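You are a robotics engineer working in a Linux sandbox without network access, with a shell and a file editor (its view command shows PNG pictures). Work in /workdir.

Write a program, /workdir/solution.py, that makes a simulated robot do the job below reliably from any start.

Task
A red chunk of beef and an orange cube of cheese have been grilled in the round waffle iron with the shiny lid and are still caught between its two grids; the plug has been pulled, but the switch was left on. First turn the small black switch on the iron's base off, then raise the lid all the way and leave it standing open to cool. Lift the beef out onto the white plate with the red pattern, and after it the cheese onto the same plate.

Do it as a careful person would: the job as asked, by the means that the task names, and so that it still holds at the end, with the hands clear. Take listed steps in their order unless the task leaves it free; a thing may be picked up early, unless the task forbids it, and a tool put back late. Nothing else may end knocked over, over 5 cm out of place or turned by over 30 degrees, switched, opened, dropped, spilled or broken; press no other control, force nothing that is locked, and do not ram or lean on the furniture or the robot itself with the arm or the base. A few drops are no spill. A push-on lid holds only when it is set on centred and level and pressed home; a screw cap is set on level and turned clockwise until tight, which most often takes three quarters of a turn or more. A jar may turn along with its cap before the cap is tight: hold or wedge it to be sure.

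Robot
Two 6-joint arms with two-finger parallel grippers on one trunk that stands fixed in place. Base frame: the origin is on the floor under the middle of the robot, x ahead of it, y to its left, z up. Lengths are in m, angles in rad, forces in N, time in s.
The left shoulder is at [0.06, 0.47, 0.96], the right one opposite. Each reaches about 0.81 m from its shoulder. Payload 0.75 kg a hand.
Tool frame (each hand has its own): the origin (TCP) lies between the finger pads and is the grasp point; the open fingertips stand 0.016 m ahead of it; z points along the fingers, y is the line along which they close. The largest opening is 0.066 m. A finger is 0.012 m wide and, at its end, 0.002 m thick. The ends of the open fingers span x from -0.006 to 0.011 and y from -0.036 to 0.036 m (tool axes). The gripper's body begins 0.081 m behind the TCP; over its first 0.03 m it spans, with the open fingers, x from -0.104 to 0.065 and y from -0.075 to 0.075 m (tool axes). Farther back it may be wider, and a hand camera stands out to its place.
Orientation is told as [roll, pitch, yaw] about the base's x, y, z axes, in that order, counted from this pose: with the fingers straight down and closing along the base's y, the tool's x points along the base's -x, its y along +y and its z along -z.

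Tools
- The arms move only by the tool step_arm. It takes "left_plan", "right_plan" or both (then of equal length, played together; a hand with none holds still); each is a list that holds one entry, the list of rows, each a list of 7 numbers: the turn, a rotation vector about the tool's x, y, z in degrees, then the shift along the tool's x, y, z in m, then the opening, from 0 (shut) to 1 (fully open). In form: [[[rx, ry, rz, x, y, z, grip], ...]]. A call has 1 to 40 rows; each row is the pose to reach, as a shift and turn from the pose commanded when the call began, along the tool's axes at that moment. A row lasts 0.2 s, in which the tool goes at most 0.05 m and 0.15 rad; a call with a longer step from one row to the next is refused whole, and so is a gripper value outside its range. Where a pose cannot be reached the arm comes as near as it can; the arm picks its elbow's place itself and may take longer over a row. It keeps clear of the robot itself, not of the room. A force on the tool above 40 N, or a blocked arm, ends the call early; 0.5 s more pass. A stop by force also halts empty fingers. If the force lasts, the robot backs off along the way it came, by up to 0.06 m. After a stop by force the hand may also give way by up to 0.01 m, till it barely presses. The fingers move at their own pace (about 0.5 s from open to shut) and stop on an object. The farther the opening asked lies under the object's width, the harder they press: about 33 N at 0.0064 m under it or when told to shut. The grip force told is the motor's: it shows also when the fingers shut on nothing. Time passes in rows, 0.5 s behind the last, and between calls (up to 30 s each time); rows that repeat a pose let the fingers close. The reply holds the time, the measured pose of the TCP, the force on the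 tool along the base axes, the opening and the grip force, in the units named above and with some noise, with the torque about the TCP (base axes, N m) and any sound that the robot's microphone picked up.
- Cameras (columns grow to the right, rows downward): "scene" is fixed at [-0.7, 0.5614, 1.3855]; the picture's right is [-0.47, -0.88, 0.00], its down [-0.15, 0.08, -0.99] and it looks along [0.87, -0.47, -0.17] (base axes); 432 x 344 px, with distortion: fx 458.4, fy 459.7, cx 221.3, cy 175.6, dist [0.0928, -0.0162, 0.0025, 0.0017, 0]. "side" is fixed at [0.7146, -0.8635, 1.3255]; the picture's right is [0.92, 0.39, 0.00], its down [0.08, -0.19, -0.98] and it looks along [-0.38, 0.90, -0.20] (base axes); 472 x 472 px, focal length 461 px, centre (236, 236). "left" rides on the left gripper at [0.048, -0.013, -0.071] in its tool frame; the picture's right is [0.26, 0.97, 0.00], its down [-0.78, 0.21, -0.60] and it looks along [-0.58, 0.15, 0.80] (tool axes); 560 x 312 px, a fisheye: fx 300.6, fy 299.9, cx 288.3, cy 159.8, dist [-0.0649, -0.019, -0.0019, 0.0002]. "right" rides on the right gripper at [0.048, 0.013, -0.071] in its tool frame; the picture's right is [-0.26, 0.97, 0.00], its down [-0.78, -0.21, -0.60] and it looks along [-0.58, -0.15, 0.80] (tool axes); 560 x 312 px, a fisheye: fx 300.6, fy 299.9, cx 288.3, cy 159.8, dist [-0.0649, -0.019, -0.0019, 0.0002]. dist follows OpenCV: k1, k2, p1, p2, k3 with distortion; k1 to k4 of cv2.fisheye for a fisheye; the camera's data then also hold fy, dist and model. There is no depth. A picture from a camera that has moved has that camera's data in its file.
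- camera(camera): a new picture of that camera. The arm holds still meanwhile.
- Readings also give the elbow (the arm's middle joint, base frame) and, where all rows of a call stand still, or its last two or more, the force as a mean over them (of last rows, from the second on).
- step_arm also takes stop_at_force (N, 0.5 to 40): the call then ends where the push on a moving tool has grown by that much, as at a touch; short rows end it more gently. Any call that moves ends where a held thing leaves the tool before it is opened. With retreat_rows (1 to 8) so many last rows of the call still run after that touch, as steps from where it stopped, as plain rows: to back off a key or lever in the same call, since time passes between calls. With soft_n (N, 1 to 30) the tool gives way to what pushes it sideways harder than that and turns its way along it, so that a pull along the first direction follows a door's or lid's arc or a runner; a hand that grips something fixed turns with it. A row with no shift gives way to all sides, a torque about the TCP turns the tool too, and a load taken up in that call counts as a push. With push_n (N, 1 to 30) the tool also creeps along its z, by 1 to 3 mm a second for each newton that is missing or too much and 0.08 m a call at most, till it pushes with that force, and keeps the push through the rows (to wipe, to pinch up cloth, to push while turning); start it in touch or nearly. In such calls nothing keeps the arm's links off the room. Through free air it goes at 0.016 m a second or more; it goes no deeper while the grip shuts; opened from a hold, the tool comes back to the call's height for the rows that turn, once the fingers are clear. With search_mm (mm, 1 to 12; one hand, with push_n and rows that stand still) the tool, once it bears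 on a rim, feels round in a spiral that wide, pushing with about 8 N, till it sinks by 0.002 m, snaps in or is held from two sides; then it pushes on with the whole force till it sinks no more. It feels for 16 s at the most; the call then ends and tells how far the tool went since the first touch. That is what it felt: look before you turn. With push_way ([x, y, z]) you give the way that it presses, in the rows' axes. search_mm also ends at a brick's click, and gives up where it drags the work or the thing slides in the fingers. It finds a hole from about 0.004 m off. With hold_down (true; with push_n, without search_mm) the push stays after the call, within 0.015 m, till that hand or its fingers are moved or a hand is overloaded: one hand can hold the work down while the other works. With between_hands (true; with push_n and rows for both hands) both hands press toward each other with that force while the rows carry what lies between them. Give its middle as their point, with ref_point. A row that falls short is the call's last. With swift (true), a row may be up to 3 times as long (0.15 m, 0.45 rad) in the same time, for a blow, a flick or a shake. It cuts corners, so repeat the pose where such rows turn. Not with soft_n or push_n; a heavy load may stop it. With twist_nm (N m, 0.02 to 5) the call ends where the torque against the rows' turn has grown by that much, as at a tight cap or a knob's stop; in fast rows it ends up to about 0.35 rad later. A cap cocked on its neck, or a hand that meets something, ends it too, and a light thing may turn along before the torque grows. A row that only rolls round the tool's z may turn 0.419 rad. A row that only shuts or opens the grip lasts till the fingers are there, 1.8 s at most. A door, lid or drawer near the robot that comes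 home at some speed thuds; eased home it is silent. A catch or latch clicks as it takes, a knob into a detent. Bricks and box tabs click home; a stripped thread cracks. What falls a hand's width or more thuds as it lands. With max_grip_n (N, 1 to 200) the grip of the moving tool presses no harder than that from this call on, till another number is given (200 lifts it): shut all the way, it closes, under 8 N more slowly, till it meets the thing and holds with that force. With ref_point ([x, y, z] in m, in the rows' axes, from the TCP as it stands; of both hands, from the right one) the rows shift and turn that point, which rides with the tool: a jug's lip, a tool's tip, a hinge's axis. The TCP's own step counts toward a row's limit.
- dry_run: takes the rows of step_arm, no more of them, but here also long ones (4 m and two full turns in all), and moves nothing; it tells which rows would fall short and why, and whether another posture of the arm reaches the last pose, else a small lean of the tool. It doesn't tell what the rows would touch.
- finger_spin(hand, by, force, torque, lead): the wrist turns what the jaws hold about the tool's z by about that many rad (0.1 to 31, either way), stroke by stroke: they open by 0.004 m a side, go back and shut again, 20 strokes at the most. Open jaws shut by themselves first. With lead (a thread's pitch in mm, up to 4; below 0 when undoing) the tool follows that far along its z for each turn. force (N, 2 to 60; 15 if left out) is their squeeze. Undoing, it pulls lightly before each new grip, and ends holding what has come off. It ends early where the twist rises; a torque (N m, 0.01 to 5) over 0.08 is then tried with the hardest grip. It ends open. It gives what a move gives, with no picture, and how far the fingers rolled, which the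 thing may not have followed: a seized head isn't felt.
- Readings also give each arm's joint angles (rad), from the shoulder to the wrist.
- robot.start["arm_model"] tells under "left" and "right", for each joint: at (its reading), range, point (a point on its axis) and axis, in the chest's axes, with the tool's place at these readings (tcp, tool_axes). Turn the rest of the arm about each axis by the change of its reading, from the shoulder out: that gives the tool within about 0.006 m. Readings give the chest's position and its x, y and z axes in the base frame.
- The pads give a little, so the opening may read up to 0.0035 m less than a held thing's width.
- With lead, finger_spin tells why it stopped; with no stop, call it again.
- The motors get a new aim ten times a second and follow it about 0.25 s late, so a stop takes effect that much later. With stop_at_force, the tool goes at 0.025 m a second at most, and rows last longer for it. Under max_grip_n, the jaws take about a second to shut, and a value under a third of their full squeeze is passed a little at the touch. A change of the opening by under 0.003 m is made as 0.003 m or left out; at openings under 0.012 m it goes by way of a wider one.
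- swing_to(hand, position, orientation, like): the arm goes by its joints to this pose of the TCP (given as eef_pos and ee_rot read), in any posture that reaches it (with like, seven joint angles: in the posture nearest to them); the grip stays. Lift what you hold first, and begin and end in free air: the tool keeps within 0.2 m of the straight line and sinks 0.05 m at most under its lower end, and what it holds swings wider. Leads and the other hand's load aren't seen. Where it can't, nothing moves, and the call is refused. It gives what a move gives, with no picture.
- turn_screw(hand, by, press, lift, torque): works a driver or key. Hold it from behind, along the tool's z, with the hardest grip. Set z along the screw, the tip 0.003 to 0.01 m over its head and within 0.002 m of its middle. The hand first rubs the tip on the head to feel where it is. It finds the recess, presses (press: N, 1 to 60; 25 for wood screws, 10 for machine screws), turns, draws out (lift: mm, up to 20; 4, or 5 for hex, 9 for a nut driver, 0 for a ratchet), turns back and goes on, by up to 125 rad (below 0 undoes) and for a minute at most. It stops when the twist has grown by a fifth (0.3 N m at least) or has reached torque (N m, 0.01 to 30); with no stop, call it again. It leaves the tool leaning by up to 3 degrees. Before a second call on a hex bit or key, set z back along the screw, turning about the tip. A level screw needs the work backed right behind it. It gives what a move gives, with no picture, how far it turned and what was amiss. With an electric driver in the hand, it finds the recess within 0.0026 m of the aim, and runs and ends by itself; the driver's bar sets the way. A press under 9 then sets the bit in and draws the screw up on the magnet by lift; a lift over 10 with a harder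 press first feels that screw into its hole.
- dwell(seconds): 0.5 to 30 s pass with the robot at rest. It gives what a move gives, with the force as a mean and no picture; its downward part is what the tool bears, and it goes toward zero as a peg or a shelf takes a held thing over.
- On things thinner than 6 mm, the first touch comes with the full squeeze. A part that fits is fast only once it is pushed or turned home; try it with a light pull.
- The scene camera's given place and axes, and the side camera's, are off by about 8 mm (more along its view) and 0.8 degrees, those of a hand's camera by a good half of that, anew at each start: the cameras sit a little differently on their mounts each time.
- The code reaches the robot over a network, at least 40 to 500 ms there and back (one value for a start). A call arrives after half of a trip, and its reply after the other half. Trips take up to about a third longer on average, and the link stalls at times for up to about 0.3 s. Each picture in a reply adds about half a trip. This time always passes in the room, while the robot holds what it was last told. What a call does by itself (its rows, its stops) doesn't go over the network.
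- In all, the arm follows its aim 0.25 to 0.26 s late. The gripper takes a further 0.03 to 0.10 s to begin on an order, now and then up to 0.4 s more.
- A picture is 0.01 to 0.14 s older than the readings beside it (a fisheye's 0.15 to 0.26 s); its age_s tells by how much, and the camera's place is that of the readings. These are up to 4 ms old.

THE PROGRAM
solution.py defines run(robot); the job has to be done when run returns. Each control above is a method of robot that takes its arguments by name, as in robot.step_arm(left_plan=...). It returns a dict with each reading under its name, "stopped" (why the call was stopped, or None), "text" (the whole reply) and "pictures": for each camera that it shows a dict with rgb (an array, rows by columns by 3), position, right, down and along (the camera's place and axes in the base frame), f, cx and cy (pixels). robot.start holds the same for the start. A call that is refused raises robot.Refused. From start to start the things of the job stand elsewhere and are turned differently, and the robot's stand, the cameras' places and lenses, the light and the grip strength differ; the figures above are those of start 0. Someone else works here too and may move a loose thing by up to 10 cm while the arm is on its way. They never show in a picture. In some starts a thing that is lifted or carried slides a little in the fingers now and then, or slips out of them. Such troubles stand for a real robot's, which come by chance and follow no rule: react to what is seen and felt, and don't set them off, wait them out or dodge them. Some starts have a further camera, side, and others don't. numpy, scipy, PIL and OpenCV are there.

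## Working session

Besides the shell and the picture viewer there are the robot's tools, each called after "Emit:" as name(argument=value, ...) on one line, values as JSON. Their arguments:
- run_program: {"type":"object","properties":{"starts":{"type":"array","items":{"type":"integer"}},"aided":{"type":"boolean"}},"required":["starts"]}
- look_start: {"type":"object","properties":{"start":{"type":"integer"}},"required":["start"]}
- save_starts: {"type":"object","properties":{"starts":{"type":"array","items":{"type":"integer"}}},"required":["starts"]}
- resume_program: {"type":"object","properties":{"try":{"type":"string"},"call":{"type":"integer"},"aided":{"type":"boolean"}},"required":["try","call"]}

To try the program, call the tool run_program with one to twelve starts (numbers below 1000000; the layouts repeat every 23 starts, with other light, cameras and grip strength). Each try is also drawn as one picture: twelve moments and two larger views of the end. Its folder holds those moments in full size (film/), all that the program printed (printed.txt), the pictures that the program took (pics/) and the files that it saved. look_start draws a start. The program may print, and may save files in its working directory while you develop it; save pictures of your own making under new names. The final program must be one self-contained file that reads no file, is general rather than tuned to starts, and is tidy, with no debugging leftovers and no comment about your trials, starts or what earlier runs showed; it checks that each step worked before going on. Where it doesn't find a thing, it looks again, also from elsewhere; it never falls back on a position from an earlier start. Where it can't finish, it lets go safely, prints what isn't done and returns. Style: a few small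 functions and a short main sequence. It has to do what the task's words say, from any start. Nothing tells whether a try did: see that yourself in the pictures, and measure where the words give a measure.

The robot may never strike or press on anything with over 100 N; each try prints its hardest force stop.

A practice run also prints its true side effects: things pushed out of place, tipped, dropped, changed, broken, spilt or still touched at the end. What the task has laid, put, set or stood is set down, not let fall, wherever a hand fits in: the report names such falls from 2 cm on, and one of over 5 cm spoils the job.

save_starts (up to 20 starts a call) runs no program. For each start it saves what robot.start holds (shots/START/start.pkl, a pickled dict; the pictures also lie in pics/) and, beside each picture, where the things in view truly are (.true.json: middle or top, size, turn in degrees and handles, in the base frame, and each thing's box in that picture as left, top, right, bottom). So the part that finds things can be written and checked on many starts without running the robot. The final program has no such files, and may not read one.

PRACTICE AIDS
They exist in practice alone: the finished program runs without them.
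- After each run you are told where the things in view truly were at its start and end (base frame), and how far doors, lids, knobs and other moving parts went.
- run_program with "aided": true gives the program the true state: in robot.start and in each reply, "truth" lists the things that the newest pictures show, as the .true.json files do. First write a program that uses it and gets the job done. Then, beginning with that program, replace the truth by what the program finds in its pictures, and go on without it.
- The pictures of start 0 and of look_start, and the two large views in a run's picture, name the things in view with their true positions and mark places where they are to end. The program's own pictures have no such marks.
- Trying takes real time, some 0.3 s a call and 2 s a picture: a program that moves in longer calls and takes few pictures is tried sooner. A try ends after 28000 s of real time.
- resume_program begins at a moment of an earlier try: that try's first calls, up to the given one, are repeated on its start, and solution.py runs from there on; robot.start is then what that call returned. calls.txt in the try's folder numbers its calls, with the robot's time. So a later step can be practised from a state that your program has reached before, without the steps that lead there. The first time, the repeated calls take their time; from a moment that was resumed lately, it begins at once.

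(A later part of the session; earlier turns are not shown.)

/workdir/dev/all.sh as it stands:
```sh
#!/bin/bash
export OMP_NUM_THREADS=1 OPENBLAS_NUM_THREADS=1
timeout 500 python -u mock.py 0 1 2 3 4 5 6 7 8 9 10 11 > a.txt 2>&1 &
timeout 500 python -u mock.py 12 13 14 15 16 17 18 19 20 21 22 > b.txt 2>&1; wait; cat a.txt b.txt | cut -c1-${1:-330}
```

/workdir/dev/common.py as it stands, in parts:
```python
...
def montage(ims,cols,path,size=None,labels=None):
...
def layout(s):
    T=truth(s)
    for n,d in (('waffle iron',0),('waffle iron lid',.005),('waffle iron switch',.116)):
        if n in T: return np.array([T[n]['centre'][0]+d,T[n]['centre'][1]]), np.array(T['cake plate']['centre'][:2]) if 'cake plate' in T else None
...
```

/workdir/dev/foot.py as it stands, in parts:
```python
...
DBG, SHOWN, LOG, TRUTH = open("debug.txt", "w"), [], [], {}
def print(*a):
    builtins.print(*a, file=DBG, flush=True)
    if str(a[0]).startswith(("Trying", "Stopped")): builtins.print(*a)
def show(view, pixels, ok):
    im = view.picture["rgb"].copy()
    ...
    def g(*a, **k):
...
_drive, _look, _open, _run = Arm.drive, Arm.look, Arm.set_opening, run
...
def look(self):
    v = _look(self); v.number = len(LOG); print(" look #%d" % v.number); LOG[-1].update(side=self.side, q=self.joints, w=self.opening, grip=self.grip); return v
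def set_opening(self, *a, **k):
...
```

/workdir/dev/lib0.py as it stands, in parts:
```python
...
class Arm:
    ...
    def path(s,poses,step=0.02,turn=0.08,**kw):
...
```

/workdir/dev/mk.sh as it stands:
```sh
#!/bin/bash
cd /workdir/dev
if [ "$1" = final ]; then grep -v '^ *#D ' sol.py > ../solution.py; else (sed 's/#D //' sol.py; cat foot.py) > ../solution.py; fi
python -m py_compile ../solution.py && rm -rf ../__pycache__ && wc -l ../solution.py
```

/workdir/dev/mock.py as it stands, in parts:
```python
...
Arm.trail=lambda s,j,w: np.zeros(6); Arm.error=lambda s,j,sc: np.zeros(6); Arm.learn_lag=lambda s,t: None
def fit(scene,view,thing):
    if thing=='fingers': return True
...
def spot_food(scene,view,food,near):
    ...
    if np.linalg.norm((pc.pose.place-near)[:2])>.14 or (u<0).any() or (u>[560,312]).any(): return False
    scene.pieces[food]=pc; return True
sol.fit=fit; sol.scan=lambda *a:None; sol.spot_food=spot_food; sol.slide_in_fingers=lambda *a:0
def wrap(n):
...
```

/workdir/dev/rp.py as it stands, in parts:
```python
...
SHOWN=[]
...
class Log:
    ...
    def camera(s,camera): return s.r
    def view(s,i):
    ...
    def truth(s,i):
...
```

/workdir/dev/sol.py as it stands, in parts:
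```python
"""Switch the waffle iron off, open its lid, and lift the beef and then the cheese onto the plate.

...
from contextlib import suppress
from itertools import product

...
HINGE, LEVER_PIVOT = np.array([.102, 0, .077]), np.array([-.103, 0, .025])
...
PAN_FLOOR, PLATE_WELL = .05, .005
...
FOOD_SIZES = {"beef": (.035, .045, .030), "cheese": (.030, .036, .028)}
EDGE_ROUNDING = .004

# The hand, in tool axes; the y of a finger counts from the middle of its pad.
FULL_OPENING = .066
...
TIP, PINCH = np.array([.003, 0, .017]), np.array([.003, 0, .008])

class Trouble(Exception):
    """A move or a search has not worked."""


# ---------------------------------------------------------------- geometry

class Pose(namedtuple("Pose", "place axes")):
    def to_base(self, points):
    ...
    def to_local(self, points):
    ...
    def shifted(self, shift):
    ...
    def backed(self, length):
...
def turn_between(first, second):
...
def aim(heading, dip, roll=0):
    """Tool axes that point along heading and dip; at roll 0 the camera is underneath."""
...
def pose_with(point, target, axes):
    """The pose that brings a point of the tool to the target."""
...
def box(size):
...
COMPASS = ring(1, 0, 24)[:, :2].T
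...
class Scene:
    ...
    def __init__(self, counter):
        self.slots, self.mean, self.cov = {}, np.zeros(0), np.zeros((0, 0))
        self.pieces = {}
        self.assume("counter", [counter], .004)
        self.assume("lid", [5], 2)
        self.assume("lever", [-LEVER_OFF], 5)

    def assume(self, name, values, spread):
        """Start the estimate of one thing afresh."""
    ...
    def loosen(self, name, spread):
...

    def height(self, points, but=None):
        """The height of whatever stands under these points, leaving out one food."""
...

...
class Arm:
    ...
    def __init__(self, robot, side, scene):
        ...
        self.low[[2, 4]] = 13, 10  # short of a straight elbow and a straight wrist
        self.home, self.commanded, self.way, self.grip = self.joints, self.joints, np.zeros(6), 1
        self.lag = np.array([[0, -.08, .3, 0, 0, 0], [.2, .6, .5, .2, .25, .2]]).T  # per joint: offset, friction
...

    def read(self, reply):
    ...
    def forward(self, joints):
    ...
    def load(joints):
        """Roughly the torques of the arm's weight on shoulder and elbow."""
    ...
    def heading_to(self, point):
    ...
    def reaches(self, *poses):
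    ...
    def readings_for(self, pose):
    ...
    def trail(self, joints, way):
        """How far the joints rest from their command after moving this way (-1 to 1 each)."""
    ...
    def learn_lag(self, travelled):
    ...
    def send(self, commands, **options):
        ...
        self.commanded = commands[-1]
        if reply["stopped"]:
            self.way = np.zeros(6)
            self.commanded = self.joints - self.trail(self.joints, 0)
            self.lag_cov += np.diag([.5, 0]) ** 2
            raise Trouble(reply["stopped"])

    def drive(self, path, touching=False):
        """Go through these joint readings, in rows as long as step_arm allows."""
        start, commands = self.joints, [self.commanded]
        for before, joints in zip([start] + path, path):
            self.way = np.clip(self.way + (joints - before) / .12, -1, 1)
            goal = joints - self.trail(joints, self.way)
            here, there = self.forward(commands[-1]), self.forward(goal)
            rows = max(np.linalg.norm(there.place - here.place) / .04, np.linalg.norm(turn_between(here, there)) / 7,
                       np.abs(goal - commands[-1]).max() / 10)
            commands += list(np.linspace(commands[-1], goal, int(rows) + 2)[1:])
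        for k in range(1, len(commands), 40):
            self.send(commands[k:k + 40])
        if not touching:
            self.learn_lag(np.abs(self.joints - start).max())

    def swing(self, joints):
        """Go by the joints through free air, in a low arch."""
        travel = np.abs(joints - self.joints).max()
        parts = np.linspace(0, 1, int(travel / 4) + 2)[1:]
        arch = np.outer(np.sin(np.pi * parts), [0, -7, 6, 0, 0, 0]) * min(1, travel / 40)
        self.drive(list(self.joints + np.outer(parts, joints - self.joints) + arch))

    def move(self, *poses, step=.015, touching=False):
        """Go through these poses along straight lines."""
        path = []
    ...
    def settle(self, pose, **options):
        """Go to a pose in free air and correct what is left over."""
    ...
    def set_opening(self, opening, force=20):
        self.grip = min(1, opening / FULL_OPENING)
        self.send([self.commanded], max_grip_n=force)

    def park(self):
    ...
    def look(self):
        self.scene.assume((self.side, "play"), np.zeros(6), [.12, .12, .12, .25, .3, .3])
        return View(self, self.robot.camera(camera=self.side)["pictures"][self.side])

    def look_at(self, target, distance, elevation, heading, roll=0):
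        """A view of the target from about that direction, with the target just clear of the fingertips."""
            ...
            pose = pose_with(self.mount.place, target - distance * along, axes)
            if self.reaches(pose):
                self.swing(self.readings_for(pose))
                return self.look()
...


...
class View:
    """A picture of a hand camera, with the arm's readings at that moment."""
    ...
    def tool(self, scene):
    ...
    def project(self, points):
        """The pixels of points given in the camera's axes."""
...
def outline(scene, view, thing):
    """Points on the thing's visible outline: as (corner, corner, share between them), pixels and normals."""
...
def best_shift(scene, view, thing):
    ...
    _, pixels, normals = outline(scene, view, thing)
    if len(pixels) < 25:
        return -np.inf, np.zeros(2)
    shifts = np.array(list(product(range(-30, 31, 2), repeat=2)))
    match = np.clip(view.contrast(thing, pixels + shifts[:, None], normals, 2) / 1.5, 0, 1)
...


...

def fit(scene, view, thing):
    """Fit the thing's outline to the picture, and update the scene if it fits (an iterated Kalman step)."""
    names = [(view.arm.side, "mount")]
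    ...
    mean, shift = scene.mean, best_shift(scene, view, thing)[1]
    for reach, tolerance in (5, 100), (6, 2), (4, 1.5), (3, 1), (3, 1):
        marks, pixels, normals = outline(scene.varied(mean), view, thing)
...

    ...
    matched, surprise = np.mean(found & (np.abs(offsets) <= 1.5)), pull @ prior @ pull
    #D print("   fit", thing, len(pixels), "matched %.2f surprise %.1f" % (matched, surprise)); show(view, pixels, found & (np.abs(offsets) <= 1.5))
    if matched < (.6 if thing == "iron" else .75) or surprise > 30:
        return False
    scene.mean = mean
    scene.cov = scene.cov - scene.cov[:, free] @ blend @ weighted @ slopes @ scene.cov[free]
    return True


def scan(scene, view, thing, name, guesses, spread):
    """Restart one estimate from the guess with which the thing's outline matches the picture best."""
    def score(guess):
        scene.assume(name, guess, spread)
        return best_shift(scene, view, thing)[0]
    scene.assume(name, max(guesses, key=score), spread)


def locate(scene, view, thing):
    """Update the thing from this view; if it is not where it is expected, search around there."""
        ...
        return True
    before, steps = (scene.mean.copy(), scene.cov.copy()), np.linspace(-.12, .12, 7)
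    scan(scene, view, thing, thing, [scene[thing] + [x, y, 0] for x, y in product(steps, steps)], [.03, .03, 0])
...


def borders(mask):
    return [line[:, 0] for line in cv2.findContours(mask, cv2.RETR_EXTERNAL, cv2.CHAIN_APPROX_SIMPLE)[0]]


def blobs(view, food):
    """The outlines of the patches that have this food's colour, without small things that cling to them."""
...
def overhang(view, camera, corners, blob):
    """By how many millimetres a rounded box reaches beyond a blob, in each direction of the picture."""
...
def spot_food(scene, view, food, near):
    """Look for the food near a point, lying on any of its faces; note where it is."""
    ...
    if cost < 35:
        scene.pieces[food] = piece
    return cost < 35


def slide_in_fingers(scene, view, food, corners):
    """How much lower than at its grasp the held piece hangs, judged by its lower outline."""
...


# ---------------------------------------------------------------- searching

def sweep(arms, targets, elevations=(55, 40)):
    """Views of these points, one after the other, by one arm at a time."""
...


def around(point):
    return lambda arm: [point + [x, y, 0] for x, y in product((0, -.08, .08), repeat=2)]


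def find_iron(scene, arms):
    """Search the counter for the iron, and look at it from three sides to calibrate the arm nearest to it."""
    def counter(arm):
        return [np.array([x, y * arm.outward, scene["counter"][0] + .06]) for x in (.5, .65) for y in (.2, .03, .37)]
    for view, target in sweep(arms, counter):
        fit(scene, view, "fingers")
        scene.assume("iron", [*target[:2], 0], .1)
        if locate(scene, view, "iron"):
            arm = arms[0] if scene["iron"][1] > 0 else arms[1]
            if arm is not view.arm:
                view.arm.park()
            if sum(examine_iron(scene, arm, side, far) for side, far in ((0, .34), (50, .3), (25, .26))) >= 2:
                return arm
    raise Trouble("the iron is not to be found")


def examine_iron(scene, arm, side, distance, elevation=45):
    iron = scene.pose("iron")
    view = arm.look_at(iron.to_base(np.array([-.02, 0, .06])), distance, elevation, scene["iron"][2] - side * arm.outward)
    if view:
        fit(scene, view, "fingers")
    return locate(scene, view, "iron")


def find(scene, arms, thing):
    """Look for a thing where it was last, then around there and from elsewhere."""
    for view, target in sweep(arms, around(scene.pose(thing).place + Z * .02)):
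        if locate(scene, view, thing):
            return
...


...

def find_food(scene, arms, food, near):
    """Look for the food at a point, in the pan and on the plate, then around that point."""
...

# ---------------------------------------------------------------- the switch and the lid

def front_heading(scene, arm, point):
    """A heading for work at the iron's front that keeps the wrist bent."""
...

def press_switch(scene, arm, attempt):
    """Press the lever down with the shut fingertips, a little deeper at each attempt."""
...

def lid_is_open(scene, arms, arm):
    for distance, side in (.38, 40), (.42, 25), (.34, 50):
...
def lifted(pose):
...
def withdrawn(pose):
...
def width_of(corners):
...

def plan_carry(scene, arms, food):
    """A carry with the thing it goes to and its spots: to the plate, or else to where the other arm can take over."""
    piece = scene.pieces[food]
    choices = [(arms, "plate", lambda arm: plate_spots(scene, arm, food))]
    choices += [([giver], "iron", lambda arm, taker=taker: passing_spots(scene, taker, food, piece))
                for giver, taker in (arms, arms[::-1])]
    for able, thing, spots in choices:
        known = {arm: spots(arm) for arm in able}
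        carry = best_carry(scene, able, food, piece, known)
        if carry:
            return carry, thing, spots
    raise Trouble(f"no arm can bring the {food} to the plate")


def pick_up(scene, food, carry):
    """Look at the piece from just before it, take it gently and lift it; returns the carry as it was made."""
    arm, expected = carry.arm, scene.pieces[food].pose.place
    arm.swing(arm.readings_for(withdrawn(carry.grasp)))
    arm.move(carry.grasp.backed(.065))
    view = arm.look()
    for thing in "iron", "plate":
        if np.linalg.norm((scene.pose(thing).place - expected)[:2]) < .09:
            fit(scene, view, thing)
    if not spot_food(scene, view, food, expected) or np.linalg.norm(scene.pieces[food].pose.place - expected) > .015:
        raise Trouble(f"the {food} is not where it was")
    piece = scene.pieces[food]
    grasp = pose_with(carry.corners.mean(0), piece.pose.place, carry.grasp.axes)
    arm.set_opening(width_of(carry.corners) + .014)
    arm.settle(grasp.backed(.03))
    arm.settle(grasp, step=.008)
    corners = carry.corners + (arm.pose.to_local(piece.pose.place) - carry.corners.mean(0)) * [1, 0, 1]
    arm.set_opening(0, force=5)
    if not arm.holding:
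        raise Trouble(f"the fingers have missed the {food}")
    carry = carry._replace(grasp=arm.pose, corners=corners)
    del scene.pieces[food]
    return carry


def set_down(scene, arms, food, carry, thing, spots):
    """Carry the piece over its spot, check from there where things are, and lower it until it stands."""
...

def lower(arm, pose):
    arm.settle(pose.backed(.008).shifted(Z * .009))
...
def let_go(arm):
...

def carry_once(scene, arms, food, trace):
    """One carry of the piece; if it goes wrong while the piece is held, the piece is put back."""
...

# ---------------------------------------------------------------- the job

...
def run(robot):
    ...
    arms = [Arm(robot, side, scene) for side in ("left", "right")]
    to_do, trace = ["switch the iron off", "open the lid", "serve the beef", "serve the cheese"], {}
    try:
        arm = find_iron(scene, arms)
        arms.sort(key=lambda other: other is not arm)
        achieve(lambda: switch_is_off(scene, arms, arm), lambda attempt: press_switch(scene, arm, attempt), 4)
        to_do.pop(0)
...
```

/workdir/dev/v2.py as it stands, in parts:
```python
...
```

View /workdir/dev/m2.png

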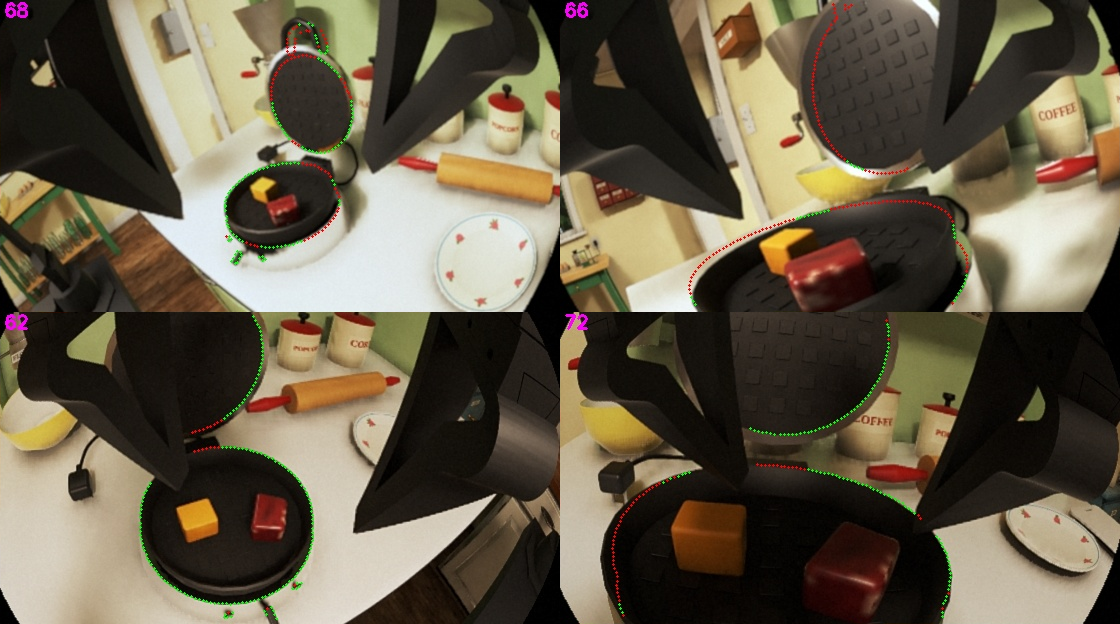

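```bash
cd /workdir/dev; cat > t7.py <<'E'
from rp import *
import glob,os,builtins
src=open('sol.py').read(); a=src.index('def fit(scene'); b=src.index('def scan(')
base=src[a:b].replace("    #D print","    return matched\n    #D print")
old="(5, 100), (6, 2), (4, 1.5), (3, 1), (3, 1)"
V={'old':old,'a':"(6, 100), (10, 6), (8, 4), (6, 2), (4, 1.5), (3, 1)",'b':"(10, 100), (12, 8), (9, 5), (7, 3), (5, 2), (4, 1.5), (3, 1)",'c':"(14, 100), (14, 8), (14, 6),(10, 4), (7, 3), (5, 2), (4, 1.5), (3, 1)"}
F={}
for k,v in V.items(): G=dict(globals()); exec(base.replace(old,v),G); F[k]=G['fit']
print=lambda *a,**k:None
res=[]
for run in sorted(glob.glob('../runs/011_*'))[int(sys.argv[1])::2]:
    run=os.path.basename(run); g=Log(run); m0,c0=g.scene.mean.copy(),g.scene.cov.copy()
    for i in g.looks:
        T=g.truth(i); 
        if 'waffle iron' not in T or not any(t['name']=='waffle iron' for t in g.L[i-1]['truth']): continue
        sc=g.scene; sc.assume('iron',[0,0,0],0); sc.mean[:len(m0)]=m0; sc.cov[:]=0; sc.cov[:len(m0),:len(m0)]=c0
        v=g.view(i); t=T['waffle iron']
        if not v.holding: fit(sc,v,'fingers')
        sc.assume('iron',[*t['centre'][:2],t['yaw']+90],[.005,.005,2]); sc.assume('lid',[T['waffle iron lid']['now']],2); sc.assume('lever',[T.get('waffle iron switch',{'now':50 if i<12 else 0})['now']-25],5)
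        n=len(outline(sc,v,'iron')[1]); d=np.linalg.norm(v.camera(sc).place-t['centre'])
        if n>80: res.append([d]+[F[k](sc,v,'iron') for k in V])
pickle.dump(res,open('t7_%s.pkl'%sys.argv[1],'wb'))
E
export OMP_NUM_THREADS=1; (timeout 550 python t7.py 0 & timeout 550 python t7.py 1; wait); python -c "
import pickle,numpy as np
r=np.array(pickle.load(open('t7_0.pkl','rb'))+pickle.load(open('t7_1.pkl','rb')),float)
for lo,hi in((0,.2),(.2,.3),(.3,1)):
    x=r[(r[:,0]>lo)&(r[:,0]<=hi),1:]; print(lo,len(x),'mean',x.mean(0).round(3),'<.68',(x<.68).sum(0),'p10',np.percentile(x,10,axis=0).round(2))"
```

```text
   fit fingers 93 matched 1.00 surprise 0.3
   fit fingers 93 matched 0.97 surprise 0.2
   fit fingers 93 matched 0.90 surprise 0.3
   fit fingers 93 matched 0.87 surprise 0.2
   fit fingers 93 matched 0.94 surprise 0.2
   fit fingers 93 matched 0.97 surprise 0.2
   fit fingers 93 matched 0.98 surprise 0.2
   fit fingers 93 matched 1.00 surprise 0.3
   fit fingers 93 matched 1.00 surprise 0.3
   fit fingers 93 matched 0.87 surprise 0.2
   fit fingers 93 matched 0.88 surprise 0.3
   fit fingers 93 matched 0.76 surprise 0.2
   fit fingers 93 matched 0.86 surprise 0.3
   fit fingers 93 matched 0.90 surprise 0.2
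   fit fingers 93 matched 0.58 surprise 0.2
   fit fingers 93 matched 0.89 surprise 0.2
   fit fingers 104 matched 0.71 surprise 0.7
   fit fingers 104 matched 0.76 surprise 0.6
   fit fingers 104 matched 0.62 surprise 0.7
   fit fingers 104 matched 0.62 surprise 0.7
   fit fingers 104 matched 0.72 surprise 0.6
   fit fingers 104 matched 0.69 surprise 0.6
   fit fingers 104 matched 0.71 surprise 0.6
   fit fingers 104 matched 0.72 surprise 0.6
   fit fingers 104 matched 0.75 surprise 0.6
   fit fingers 104 matched 0.71 surprise 0.6
   fit fingers 104 matched 0.72 surprise 0.6
   fit fingers 104 matched 0.65 surprise 0.5
   fit fingers 104 matched 0.72 surprise 0.7
   fit fingers 104 matched 0.66 surprise 0.7
   fit fingers 104 matched 0.64 surprise 0.5
   fit fingers 104 matched 0.62 surprise 0.6
   fit fingers 104 matched 0.67 surprise 0.5
   fit fingers 104 matched 0.63 surprise 0.6
   fit fingers 104 matched 0.63 surprise 0.5
   fit fingers 104 matched 0.60 surprise 0.5
   fit fingers 104 matched 0.65 surprise 0.5
   fit fingers 104 matched 0.63 surprise 0.6
   fit fingers 104 matched 0.62 surprise 0.5
   fit fingers 104 matched 0.64 surprise 0.6
   fit fingers 104 matched 0.64 surprise 0.5
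   fit fingers 104 matched 0.60 surprise 0.6
   fit fingers 104 matched 0.64 surprise 0.5
   fit fingers 104 matched 0.61 surprise 0.6
   fit fingers 93 matched 1.00 surprise 2.0
   fit fingers 93 matched 0.96 surprise 1.7
   fit fingers 93 matched 1.00 surprise 2.4
   fit fingers 93 matched 1.00 surprise 2.2
   fit fingers 93 matched 0.99 surprise 2.0
   fit fingers 93 matched 1.00 surprise 2.4
   fit fingers 88 matched 0.97 surprise 2.4
   fit fingers 95 matched 0.85 surprise 3.9
   fit fingers 88 matched 1.00 surprise 2.1
   fit fingers 95 matched 0.88 surprise 5.3
   fit fingers 88 matched 0.90 surprise 2.2
   fit fingers 88 matched 0.91 surprise 2.3
   fit fingers 88 matched 0.98 surprise 2.5
   fit fingers 88 matched 1.00 surprise 2.5
   fit fingers 88 matched 0.99 surprise 2.5
   fit fingers 87 matched 0.86 surprise 2.3
   fit fingers 95 matched 0.86 surprise 4.7
   fit fingers 95 matched 0.86 surprise 4.7
   fit fingers 87 matched 0.84 surprise 2.5
   fit fingers 95 matched 0.65 surprise 2.3
   fit fingers 95 matched 0.88 surprise 4.8
   fit fingers 95 matched 0.80 surprise 4.9
   fit fingers 88 matched 0.74 surprise 2.1
   fit fingers 88 matched 1.00 surprise 2.5
   fit fingers 96 matched 0.98 surprise 1.4
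   fit fingers 96 matched 0.85 surprise 1.2
   fit fingers 96 matched 1.00 surprise 1.5
   fit fingers 96 matched 0.98 surprise 1.3
   fit fingers 96 matched 1.00 surprise 1.4
   fit fingers 96 matched 1.00 surprise 1.3
   fit fingers 87 matched 0.92 surprise 2.4
   fit fingers 88 matched 1.00 surprise 2.6
   fit fingers 87 matched 0.97 surprise 2.9
   fit fingers 87 matched 0.85 surprise 2.7
   fit fingers 88 matched 0.94 surprise 2.3
   fit fingers 87 matched 0.83 surprise 2.1
   fit fingers 87 matched 0.89 surprise 2.7
   fit fingers 88 matched 0.91 surprise 2.3
   fit fingers 92 matched 0.93 surprise 0.8
   fit fingers 92 matched 0.70 surprise 0.7
   fit fingers 92 matched 1.00 surprise 0.7
   fit fingers 92 matched 0.99 surprise 0.7
   fit fingers 92 matched 0.91 surprise 0.7
   fit fingers 92 matched 1.00 surprise 0.7
   fit fingers 91 matched 0.95 surprise 1.1
   fit fingers 91 matched 0.96 surprise 1.4
   fit fingers 91 matched 0.90 surprise 1.3
   fit fingers 91 matched 0.89 surprise 1.2
   fit fingers 91 matched 0.96 surprise 1.2
   fit fingers 91 matched 0.96 surprise 1.2
   fit fingers 91 matched 0.96 surprise 1.2
   fit fingers 90 matched 0.90 surprise 1.4
   fit fingers 90 matched 0.98 surprise 1.3
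   fit fingers 91 matched 1.00 surprise 1.3
   fit fingers 91 matched 0.87 surprise 1.3
   fit fingers 90 matched 0.79 surprise 1.1
   fit fingers 91 matched 1.00 surprise 1.2
   fit fingers 91 matched 0.89 surprise 1.3
   fit fingers 91 matched 0.81 surprise 1.2
   fit fingers 91 matched 1.00 surprise 1.2
   fit fingers 91 matched 0.81 surprise 5.2
   fit fingers 91 matched 0.87 surprise 5.5
   fit fingers 91 matched 0.78 surprise 4.9
   fit fingers 91 matched 0.87 surprise 5.9
   fit fingers 91 matched 0.86 surprise 5.3
   fit fingers 92 matched 0.87 surprise 4.7
   fit fingers 92 matched 0.86 surprise 5.0
   fit fingers 92 matched 0.87 surprise 4.7
   fit fingers 92 matched 0.84 surprise 4.5
   fit fingers 92 matched 0.86 surprise 5.0
   fit fingers 92 matched 0.83 surprise 5.7
   fit fingers 92 matched 0.82 surprise 3.8
   fit fingers 86 matched 0.64 surprise 4.1
   fit fingers 93 matched 0.80 surprise 1.2
   fit fingers 93 matched 0.96 surprise 1.2
   fit fingers 92 matched 0.62 surprise 3.3
   fit fingers 87 matched 0.63 surprise 3.8
   fit fingers 85 matched 0.80 surprise 5.1
   fit fingers 86 matched 0.64 surprise 3.9
   fit fingers 92 matched 0.48 surprise 1.4
   fit fingers 91 matched 0.75 surprise 2.3
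   fit fingers 93 matched 0.90 surprise 1.6
   fit fingers 93 matched 0.91 surprise 1.5
   fit fingers 93 matched 0.90 surprise 1.7
   fit fingers 93 matched 1.00 surprise 1.4
   fit fingers 93 matched 0.99 surprise 1.2
   fit fingers 92 matched 0.86 surprise 4.6
   fit fingers 91 matched 0.88 surprise 3.5
   fit fingers 93 matched 0.92 surprise 0.7
   fit fingers 94 matched 0.98 surprise 0.8
   fit fingers 94 matched 0.89 surprise 0.9
   fit fingers 94 matched 0.93 surprise 0.9
   fit fingers 93 matched 0.98 surprise 0.8
   fit fingers 94 matched 0.96 surprise 0.8
   fit fingers 94 matched 0.98 surprise 0.8
   fit fingers 94 matched 0.99 surprise 0.8
   fit fingers 94 matched 0.90 surprise 0.9
   fit fingers 94 matched 0.84 surprise 1.0
   fit fingers 94 matched 0.83 surprise 0.8
   fit fingers 94 matched 0.86 surprise 0.8
   fit fingers 94 matched 0.85 surprise 0.9
   fit fingers 94 matched 0.65 surprise 0.9
   fit fingers 91 matched 0.62 surprise 1.9
   fit fingers 85 matched 0.67 surprise 1.7
   fit fingers 87 matched 0.47 surprise 3.4
   fit fingers 88 matched 0.72 surprise 3.6
   fit fingers 91 matched 0.76 surprise 1.9
   fit fingers 93 matched 0.44 surprise 0.8
   fit fingers 92 matched 0.63 surprise 0.9
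   fit fingers 88 matched 0.31 surprise 2.6
   fit fingers 91 matched 1.00 surprise 4.1
   fit fingers 91 matched 0.63 surprise 0.4
   fit fingers 91 matched 1.00 surprise 0.4
   fit fingers 91 matched 0.92 surprise 0.4
   fit fingers 91 matched 0.86 surprise 0.5
   fit fingers 91 matched 0.95 surprise 0.4
   fit fingers 91 matched 0.97 surprise 0.3
   fit fingers 91 matched 0.98 surprise 0.4
   fit fingers 91 matched 1.00 surprise 0.4
   fit fingers 91 matched 0.95 surprise 0.4
   fit fingers 91 matched 0.87 surprise 0.4
   fit fingers 91 matched 0.84 surprise 0.4
   fit fingers 95 matched 0.63 surprise 1.0
   fit fingers 95 matched 0.96 surprise 1.1
   fit fingers 95 matched 0.77 surprise 1.0
   fit fingers 90 matched 0.44 surprise 0.4
   fit fingers 91 matched 0.87 surprise 0.3
0 33 mean [0.715 0.721 0.753 0.787] <.68 [15 14 14 11] p10 [0.44 0.44 0.45 0.57]
0.2 40 mean [0.714 0.797 0.829 0.824] <.68 [13  4  1  2] p10 [0.4  0.7  0.77 0.76]
0.3 64 mean [0.81  0.838 0.84  0.838] <.68 [9 3 3 3] p10 [0.65 0.75 0.76 0.76]
```

```bash
cd /workdir/dev; python - <<'E'
s=open('sol.py').read()
s=s.replace("in (5, 100), (6, 2), (4, 1.5), (3, 1), (3, 1):","in (12, 100), (13, 8), (12, 5), (8, 3), (5, 2), (4, 1.5), (3, 1):")
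open('sol.py','w').write(s)
E
cat > t8.py <<'E'
import rp; from rp import *
import glob,os,builtins
out=[]; rp.print=lambda *a:out.append(a); ims=[]
for run in sorted(glob.glob('../runs/011_*')):
    run=os.path.basename(run); g=Log(run); sc=g.scene; m0,c0=sc.mean.copy(),sc.cov.copy(); R={}
    for i in g.looks[:22]:
        sc.mean,sc.cov=m0.copy(),c0.copy(); v=g.view(i)
        if v.opening<.06: continue
        ok=fit(sc,v,'fingers'); R.setdefault(v.arm.side,[]).append(np.r_[float(out[-1][3].split()[1]),ok,sc[v.arm.side,'mount'][:3]*1000])
        if run.endswith('27') and len(ims)<2: ims.append(cv2.resize(SHOWN[-1][110:270,130:450],None,fx=2,fy=2))
    for d,r in R.items(): r=np.array(r); k=r[:,1]>0; builtins.print(run,d,len(r),'ok',k.sum(),'matched',r[:4,0],'mount',r[k,2:].mean(0).round(1),r[k,2:].std(0).round(1))
montage(ims,2,'m1.png')
E
python t8.py
```

```text
011_start23 left 16 ok 15 matched [1.   0.97 0.9  0.87] mount [0.9 0.1 1.3] [0.  0.  0.1]
011_start25 left 6 ok 5 matched [0.93 0.72 1.   0.99] mount [3.  0.6 1. ] [0.  0.  0.1]
011_start25 right 15 ok 15 matched [0.95 0.96 0.9  0.91] mount [3.5 1.7 0.6] [0.1 0.1 0.2]
011_start27 left 22 ok 11 matched [0.78 0.86 0.69 0.64] mount [ 3.4 -3.5 -4.5] [0.  0.  0.1]
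011_start35 left 14 ok 12 matched [0.88 0.99 0.93 0.94] mount [ 5.9 -3.5 -5.5] [0.1 0.  0.3]
011_start35 right 2 ok 2 matched [0.8  0.96] mount [2.3 2.2 2.6] [0.  0.  0.1]
011_start36 left 6 ok 6 matched [1.   0.96 1.   1.  ] mount [-2.7  0.8  0.4] [0.  0.  0.2]
011_start36 right 15 ok 15 matched [0.97 0.92 1.   0.99] mount [ 4.5  1.8 -2.2] [0.1 0.  0.2]
011_start37 left 15 ok 13 matched [0.92 0.98 0.89 0.94] mount [ 1.5 -1.8  2.6] [0.  0.  0.1]
011_start37 right 5 ok 3 matched [0.63 0.77 0.47 1.  ] mount [-6.2 -0.3  3.5] [0.  0.1 0.1]
011_start41 left 6 ok 6 matched [0.98 0.85 1.   0.98] mount [-0.2  2.7  3.5] [0.  0.  0.1]
011_start41 right 8 ok 8 matched [0.92 1.   0.97 0.84] mount [ 3.1 -1.8 -3.7] [0.1 0.  0.1]
011_start42 left 13 ok 11 matched [0.63 1.   0.92 0.86] mount [ 0.6 -2.2 -0.3] [0.1 0.  0.1]
011_start42 right 3 ok 2 matched [0.63 0.96 0.78] mount [0.2 0.3 3.8] [0.  0.1 0.1]
```

```bash
cd /workdir/dev; python - <<'E'
s=open('sol.py').read()
def rep(a,b,n=1):
    global s
    assert s.count(a)>=1,a
    s=s.replace(a,b)
def cut(a,b,new):
    global s
    i=s.index(a); j=s.index(b,i); s=s[:i]+new+s[j:]
rep("from itertools import product","from itertools import chain, product")
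rep('''        self.pieces = {}
''','''        self.pieces, self.last_seen = {}, {}
''')
rep('''        self.assume("lid", [5], 2)
''','''        self.assume("iron", [.5, 0, 0], .1)
        self.assume("lid", [5], 2)
''')
rep('''class Trouble(Exception):
    """A move or a search has not worked."""
''','''class Trouble(Exception):
    """A move or a search has not worked."""


class FalseAlarm(Trouble):
    """A stop caused by the joints' friction, which reads as a large force along a stretched arm."""
''')
rep("self.home, self.commanded, self.way, self.grip = self.joints, self.joints, np.zeros(6), 1","self.home, self.commanded, self.way = self.joints, self.joints, np.zeros(6)\n        self.grip, self.calibrated = 1, False")
cut('        if reply["stopped"]:','    def swing(','''        if reply["stopped"]:
            self.commanded, self.way = self.joints, np.zeros(6)
            self.lag_cov += np.diag([.5, 0]) ** 2
            force, arm = np.array(reply[self.side + "_force"]), self.pose.backed(self.lengths[2]).place - self.shoulder
            lengthwise = abs(force @ arm) > .85 * np.linalg.norm(force) * np.linalg.norm(arm)
            harmless = "force on the tool" in reply["stopped"] and lengthwise and self.joints[2] < 45
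            raise (FalseAlarm if harmless else Trouble)(reply["stopped"])

    def drive(self, path, touching=False, false_alarms=4):
        """Go through these joint readings, in rows as long as step_arm allows."""
        start, commands = self.joints, [self.commanded]
        for before, joints in zip([start] + path, path):
            self.way = np.clip(self.way + (joints - before) / .12, -1, 1)
            goal = joints - self.trail(joints, self.way)
            here, there = self.forward(commands[-1]), self.forward(goal)
            rows = max(np.linalg.norm(there.place - here.place) / .04, np.linalg.norm(turn_between(here, there)) / 7,
                       np.abs(goal - commands[-1]).max() / 10)
            commands += list(np.linspace(commands[-1], goal, int(rows) + 2)[1:])
        try:
            for k in range(1, len(commands), 40):
                self.send(commands[k:k + 40])
        except FalseAlarm:
            if not false_alarms:
                raise
            reached = np.linalg.norm(path - self.joints, axis=1).argmin()
            return self.drive(path[min(reached + 1, len(path) - 1):], touching, false_alarms - 1)
        if not touching:
            self.learn_lag(np.abs(self.joints - start).max())

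''')
rep('''        self.send([self.commanded], max_grip_n=force)
''','''        with suppress(FalseAlarm):
            self.send([self.commanded], max_grip_n=force)
''')
rep('''        return View(self, self.robot.camera(camera=self.side)["pictures"][self.side])
''','''        view = View(self, self.robot.camera(camera=self.side)["pictures"][self.side])
        if not self.calibrated:
            fit(self.scene, view, "fingers")
        return view
''')
rep('''            if self.reaches(pose):
                self.swing''','''            clear_of_cupboard = pose.backed(self.lengths[2]).place[0] < self.scene["iron"][0] + .1
            if self.reaches(pose) and clear_of_cupboard:
                self.swing''')
rep('''def fit(scene, view, thing):
    """Fit the thing's outline to the picture, and update the scene if it fits (an iterated Kalman step)."""''','''def fitted(scene, view, thing):
    """The share of the thing's outline that can be made to match the picture (an iterated Kalman step), and how."""''')
rep('''        if len(pixels) < 25:
            return False
''','''        if len(pixels) < 25:
            return 0, scene.mean, scene.cov
''')
cut('    if matched < (.6 if thing','def scan(','''    cov = scene.cov - scene.cov[:, free] @ blend @ weighted @ slopes @ scene.cov[free]
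    return matched * (surprise < 30), mean, cov


def fit(scene, view, thing, result=None):
    """Update the scene from this view if the thing's outline matches well."""
    matched, mean, cov = result or fitted(scene, view, thing)
    if matched >= GOOD_MATCH[thing]:
        scene.mean, scene.cov = mean, cov
    return matched >= GOOD_MATCH[thing]


''')
cut('    before, steps = (scene.mean.copy()','def borders(','''    before, steps = (scene.mean.copy(), scene.cov.copy()), np.linspace(-.16, .16, 9)
    scan(scene, view, thing, thing, [scene[thing] + [x, y, 0] for x, y in product(steps, steps)], 0)
    place, results = scene[thing], []
    for heading in (0, -20, 20, -40, 40) if thing == "iron" else (0,):
        scene.assume(thing, place + Z * heading, [.03, .03, 8 * (thing == "iron")])
        results.append(fitted(scene, view, thing))
    scene.mean, scene.cov = before
    return fit(scene, view, thing, max(results, key=lambda result: result[0]))


''')
rep("EDGE_ROUNDING = .004\n",'EDGE_ROUNDING = .004\nGOOD_MATCH = {"fingers": .55, "iron": .68, "plate": .75}\n')
rep("        scene.pieces[food] = piece\n","        scene.pieces[food], scene.last_seen[food] = piece, piece.pose.place\n")
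cut('def slide_in_fingers(','# -------------------------------------------------'+'--------------- searching','''def piece_in_view(scene, view, food, corners):
    """For a piece expected at these corners: its overhang by shift, and how much each direction points upward."""
    camera, middle = view.camera(scene), corners.mean(0)
    core = corners + (middle - corners) * 1.73 * EDGE_ROUNDING / np.linalg.norm(corners[0] - middle)
    centre = tuple(view.project(camera.to_local(core)).mean(0))
    depth, blob = max(((cv2.pointPolygonTest(line, centre, True), line) for line in blobs(view, food)),
                      key=lambda entry: entry[0], default=(-np.inf, None))
    if depth < -10:
        raise Trouble(f"the {food} is not where it is expected")
    up = Z @ camera.axes[:, :2]
    return lambda shift: overhang(view, camera, core + shift, blob), up @ COMPASS / np.linalg.norm(up)


def offset_seen(scene, view, food):
    """How far the piece lies from its estimate, across the line of sight; its lower edge may be hidden."""
    pose, size = scene.pieces[food]
    gaps, upward = piece_in_view(scene, view, food, pose.to_base(box(size)))
    across = view.camera(scene).axes[:, :2]

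    def misses(shift):
        upper = gaps(across @ shift)[upward > -.3]
        return upper - np.clip(upper.mean(), -1, 4.5)
    result = least_squares(misses, [0, 0], loss="soft_l1", x_scale=.001)
    #D print("   offset", food, "cost %.1f" % result.cost, (1000 * result.x).round(1), (1000 * across @ result.x).round(1))
    return across @ result.x * (result.cost < 20)


def slide_in_fingers(scene, view, food, corners):
    """How much lower than at its grasp the held piece hangs, judged by its lower edge."""
    gaps, upward = piece_in_view(scene, view, food, view.tool(scene).to_base(corners))
    return min(np.arange(-.002, .02, .0005), key=lambda slide: abs(gaps(-Z * slide)[upward < -.7].min()))


''')
cut('def sweep(','def around(','''def sweep(arms, targets, distance=.3):
    """Views of these points, one after the other, by one arm at a time."""
    for elevation, arm in product((55, 40), arms):
        others = [other for other in arms if other is not arm]
        if not others[0].holding:
            others[0].park()
            for target in targets(arm):
                far = max(distance, np.linalg.norm(target - arm.shoulder) - .3)
                view = arm.look_at(target, .2 if arm.holding else far, elevation, arm.heading_to(target))
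                if view:
                    yield view, target


''')
cut('def find_iron(','def find(','''def find_iron(scene, arms):
    """Search the counter for the iron, and put the arm that is nearer to it first."""
    def counter(xs, ys):
        return lambda arm: [np.array([x, y * arm.outward, scene["counter"][0] + .06]) for x, y in product(xs, ys)]
    likely, other = counter([.47], [.22]), counter([.45, .62], [0, .42])
    for view, target in chain(sweep(arms, likely, .42), sweep(arms, other, .42)):
        scene.assume("iron", [*target[:2], 0], .1)
        if locate(scene, view, "iron"):
            arms.sort(key=lambda arm: np.linalg.norm(arm.shoulder[:2] - scene["iron"][:2]))
            if calibrate(scene, arms):
                return
    raise Trouble("the iron is not to be found")


def calibrate(scene, arms):
    """Learn the first arm's errors by looking at the iron from three sides."""
    arm, good_views = arms[0], 0
    arms[1].park()
    for aside, extra in (25, .04), (-25, 0), (0, -.03):
        middle = scene.pose("iron").to_base(np.array([-.02, 0, .06]))
        distance = max(.3, np.linalg.norm(middle - arm.shoulder) - .42) + extra
        view = arm.look_at(middle, distance, 45, arm.heading_to(middle) + aside * arm.outward)
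        good_views += locate(scene, view, "iron")
    arm.calibrated = good_views >= 2
    return arm.calibrated


''')
cut('def find_food(','# -------------------------------------------------'+'--------------- the switch','''def find_food(scene, arms, food):
    """Look for the food where it was last, in the pan and on the plate, then around the first place."""
    pan = scene.pose("iron").place + Z * PAN_FLOOR
    last = scene.last_seen.get(food, pan)
    for view, target in sweep(arms, lambda arm: [last, pan, scene.pose("plate").place] + around(last)(arm)[1:]):
        for thing in scene.things_at(target):
            locate(scene, view, thing)
        if spot_food(scene, view, food, target):
            return scene.pieces[food]
    raise Trouble(f"the {food} is not to be found")


''')
rep('''    def height(self''','''    def things_at(self, point):
        return [thing for thing in ("iron", "plate") if np.linalg.norm(self[thing][:2] - point[:2]) < .1]

    def height(self''')
cut('def press_switch(','def lid_is_open(','''def push_down(arm, goal):
    """Press toward a pose, harder step by step; tells whether the hand has come down to it."""
    for extra in np.arange(0, .021, .005):
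        arm.move(goal.shifted(-Z * extra), step=.006, touching=True)
        if arm.pose.place[2] < goal.place[2] + .003:
            return True
    return False


def press_switch(scene, arm, attempt):
    """Press the lever down with the shut fingertips: farther out if it is stiff, farther in if they have slipped off."""
    iron = scene.pose("iron")
    axes = aim(front_heading(scene, arm, iron.place), 35, 90 * arm.outward)

    def tip_at(out, up):
        return pose_with(TIP, iron.to_base(LEVER_PIVOT + [-out, 0, up]), axes)
    if not arm.reaches(tip_at(.075, .034), tip_at(.015, -.025)):
        raise Trouble("the switch is out of reach")
    arm.move(tip_at(.075, .034))
    arm.set_opening(0)
    try:
        for out in np.array([.017, .0195, .022]) - .0015 * attempt:
            arm.settle(tip_at(out, .024))
            if push_down(arm, tip_at(out, -.004 - .001 * attempt)):
                break
    finally:
        scene.loosen("iron", [.001, .001, .5])
        arm.move(tip_at(.02, .024), tip_at(.075, .034))
        arm.set_opening(FULL_OPENING)


''')
cut('def plan_carry(','def lower(','''def plan_carry(scene, arms, food):
    """A carry with its spots by arm: to the plate, or else to where the other arm can take over."""
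    piece = scene.pieces[food]
    choices = [(arms, lambda arm: plate_spots(scene, arm, food))]
    choices += [([giver], lambda arm, taker=taker: passing_spots(scene, taker, food, piece))
                for giver, taker in (arms, arms[::-1])]
    for able, spots in choices:
        carry = best_carry(scene, able, food, piece, {arm: spots(arm) for arm in able})
        if carry:
            return carry, spots
    raise Trouble(f"no arm can bring the {food} to the plate")


def pick_up(scene, food, carry):
    """Look at the piece from just before it and take it gently; returns the carry as it was made."""
    arm, middle = carry.arm, carry.corners.mean(0)
    arm.swing(arm.readings_for(withdrawn(carry.grasp)))
    arm.move(carry.grasp.backed(.065))
    offset = offset_seen(scene, arm.look(), food)
    if np.linalg.norm(offset) > .018:
        raise Trouble(f"the {food} has been moved")
    grasp = carry.grasp.shifted(np.clip(offset, [-1, -1, -.002], [1, 1, .005]))
    arm.set_opening(width_of(carry.corners) + .016)
    arm.settle(grasp.backed(.03))
    arm.settle(grasp, step=.008)
    corners = carry.corners + (arm.pose.to_local(grasp.to_base(middle)) - middle) * [1, 0, 1]
    arm.set_opening(0, force=5)
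    if not arm.holding:
        raise Trouble(f"the fingers have missed the {food}")
    del scene.pieces[food]
    return carry._replace(grasp=arm.pose, corners=corners)


def set_down(scene, arms, food, carry, spots):
    """Carry the piece over its spot, check from there that the spot has not moved, and lower the piece onto it."""
    arm = carry.arm
    arm.move(lifted(arm.pose), step=.008)
    for _ in range(4):
        pose = landing(scene, food, carry, spots(arm))[1]
        if pose is None:
            break
        arm.swing(arm.readings_for(lifted(pose)))
        view = arm.look()
        if all(has_stayed(scene, arms, view, thing) for thing in scene.things_at(pose.place)):
            slide = slide_in_fingers(scene, view, food, carry.corners)
            #D print("   slide", round(slide * 1000, 1))
            hanging = carry._replace(corners=carry.corners - slide * arm.pose.axes[2])
            return lower(arm, landing(scene, food, hanging, spots(arm))[1] or pose.shifted(Z * slide))
    raise Trouble(f"there is no place for the {food} within reach")


def has_stayed(scene, arms, view, thing):
    """Whether the view shows the thing where it was; if not, it is found again."""
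    before = scene[thing]
    if not locate(scene, view, thing):
        find(scene, arms, thing)
        return False
    return np.linalg.norm((scene[thing] - before)[:2]) < .02


''')
cut('def carry_once(','# -------------------------------------------------'+'--------------- the job','''def carry_once(scene, arms, food):
    """One carry of the piece; if it goes wrong while the piece is held, the piece is put back."""
    carry, spots = plan_carry(scene, arms, food)
    arm = carry.arm
    if arm is not arms[0]:
        arms.reverse()
        if not arm.calibrated:
            calibrate(scene, arms)
        find_food(scene, arms, food)
        carry, spots = plan_carry(scene, arms, food)
        if carry.arm is not arm:
            return
    arms[1].park()
    try:
        carry = pick_up(scene, food, carry)
        set_down(scene, arms, food, carry, spots)
    except Trouble:
        if arm.holding:
            arm.move(lifted(arm.pose))
            arm.swing(arm.readings_for(lifted(carry.grasp)))
            lower(arm, carry.grasp)
        raise
    finally:
        if arm.grip < 1:
            scene.last_seen[food] = arm.pose.place
            let_go(arm)


def is_served(scene, arms, food):
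    return np.linalg.norm(find_food(scene, arms, food).pose.place[:2] - scene["plate"][:2]) < .055


''')
rep('''    to_do, trace = ["switch the iron off", "open the lid", "serve the beef", "serve the cheese"], {}''','''    to_do = ["switch the iron off", "open the lid", "serve the beef", "serve the cheese"]''')
rep('''        arm = find_iron(scene, arms)
        arms.sort(key=lambda other: other is not arm)
''','''        find_iron(scene, arms)
        arm = arms[0]
''')
rep("food, trace)","food)")
open('sol.py','w').write(s)
s=open('foot.py').read()
rep("def drive(self, path, touching=False):\n    try: _drive(self, path, touching)","def drive(self, path, touching=False, *a):\n    try: _drive(self, path, touching, *a)")
rep('''    v = _look(self); v.number = len(LOG); print(" look #%d" % v.number);''','''    View.number = len(LOG) + 1; print(" look #%d" % View.number); v = _look(self);''')
rep("builtins.print(*a)\n","builtins.print(*[str(x)[:70] for x in a])\n")
open('foot.py','w').write(s)
s=open('mock.py').read()
rep("def fit(scene,view,thing):","def fit(scene,view,thing,result=None):")
rep("sol.fit=fit;","sol.fit=fit; sol.locate=lambda sc,v,t: v is not None and fit(sc,v,t); sol.offset_seen=lambda *a:np.zeros(3);")
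rep("scene.pieces[food]=pc;","scene.pieces[food]=pc; scene.last_seen[food]=pc.pose.place;")
open('mock.py','w').write(s)
E
./mk.sh; ./all.sh > c.txt; grep -v "^==" c.txt | sort | uniq -c; grep -c "lc\|rc" a.txt b.txt; grep "== \(12\|14\|2\|18\) \|LIMIT\|LONG" c.txt
```

```text
1100 ../solution.py
      1      tight {'pick_up/fing/iron': -1, 'pick_up/body/iron': -2, 'set_down/body/iron': 1}
      1      tight {'set_down/body/iron': 0, 'let_go/body/iron': 0}
      1      tight {'set_down/body/iron': 0, 'set_down/body/plate': 5, 'let_go/body/iron': -1, 'let_go/body/plate': 5}
      1      tight {'set_down/body/plate': 3, 'let_go/body/plate': 3}
      1      tight {'set_down/body/plate': 3, 'set_down/body/lid': 7, 'let_go/body/plate': 3}
      1      tight {'set_down/body/plate': 4, 'let_go/body/plate': 4}
      3      tight {'set_down/body/plate': 5, 'let_go/body/plate': 5}
a.txt:12
b.txt:11
== 2 [0 0] calls 79 rows 460 cpu 15 | rb h0 e91 e123 dip55 t0 20,-1,21 | rc h0 e79 e130 dip55 t0 -20,1,21
== 12 [0 0] calls 105 rows 649 cpu 109 | lb h-90 e62 e83 dip54 t0 -68,309,66 | rb h55 e18 e81 dip45 t5 17,11,23 | lc h0 e95 e29 dip29 t10 -14,41,28
== 14 [0 0] calls 108 rows 636 cpu 147 | rb h90 e29 e92 dip45 t5 18,9,23 | lc h0 e64 e65 dip55 t0 -55,281,65 | rc h51 e35 e95 dip55 t0 -25,-12,20
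== 18 [0 0] calls 79 rows 448 cpu 16 | rb h0 e90 e129 dip55 t0 20,5,22 | rc h90 e79 e136 dip55 t0 -20,-5,21
```

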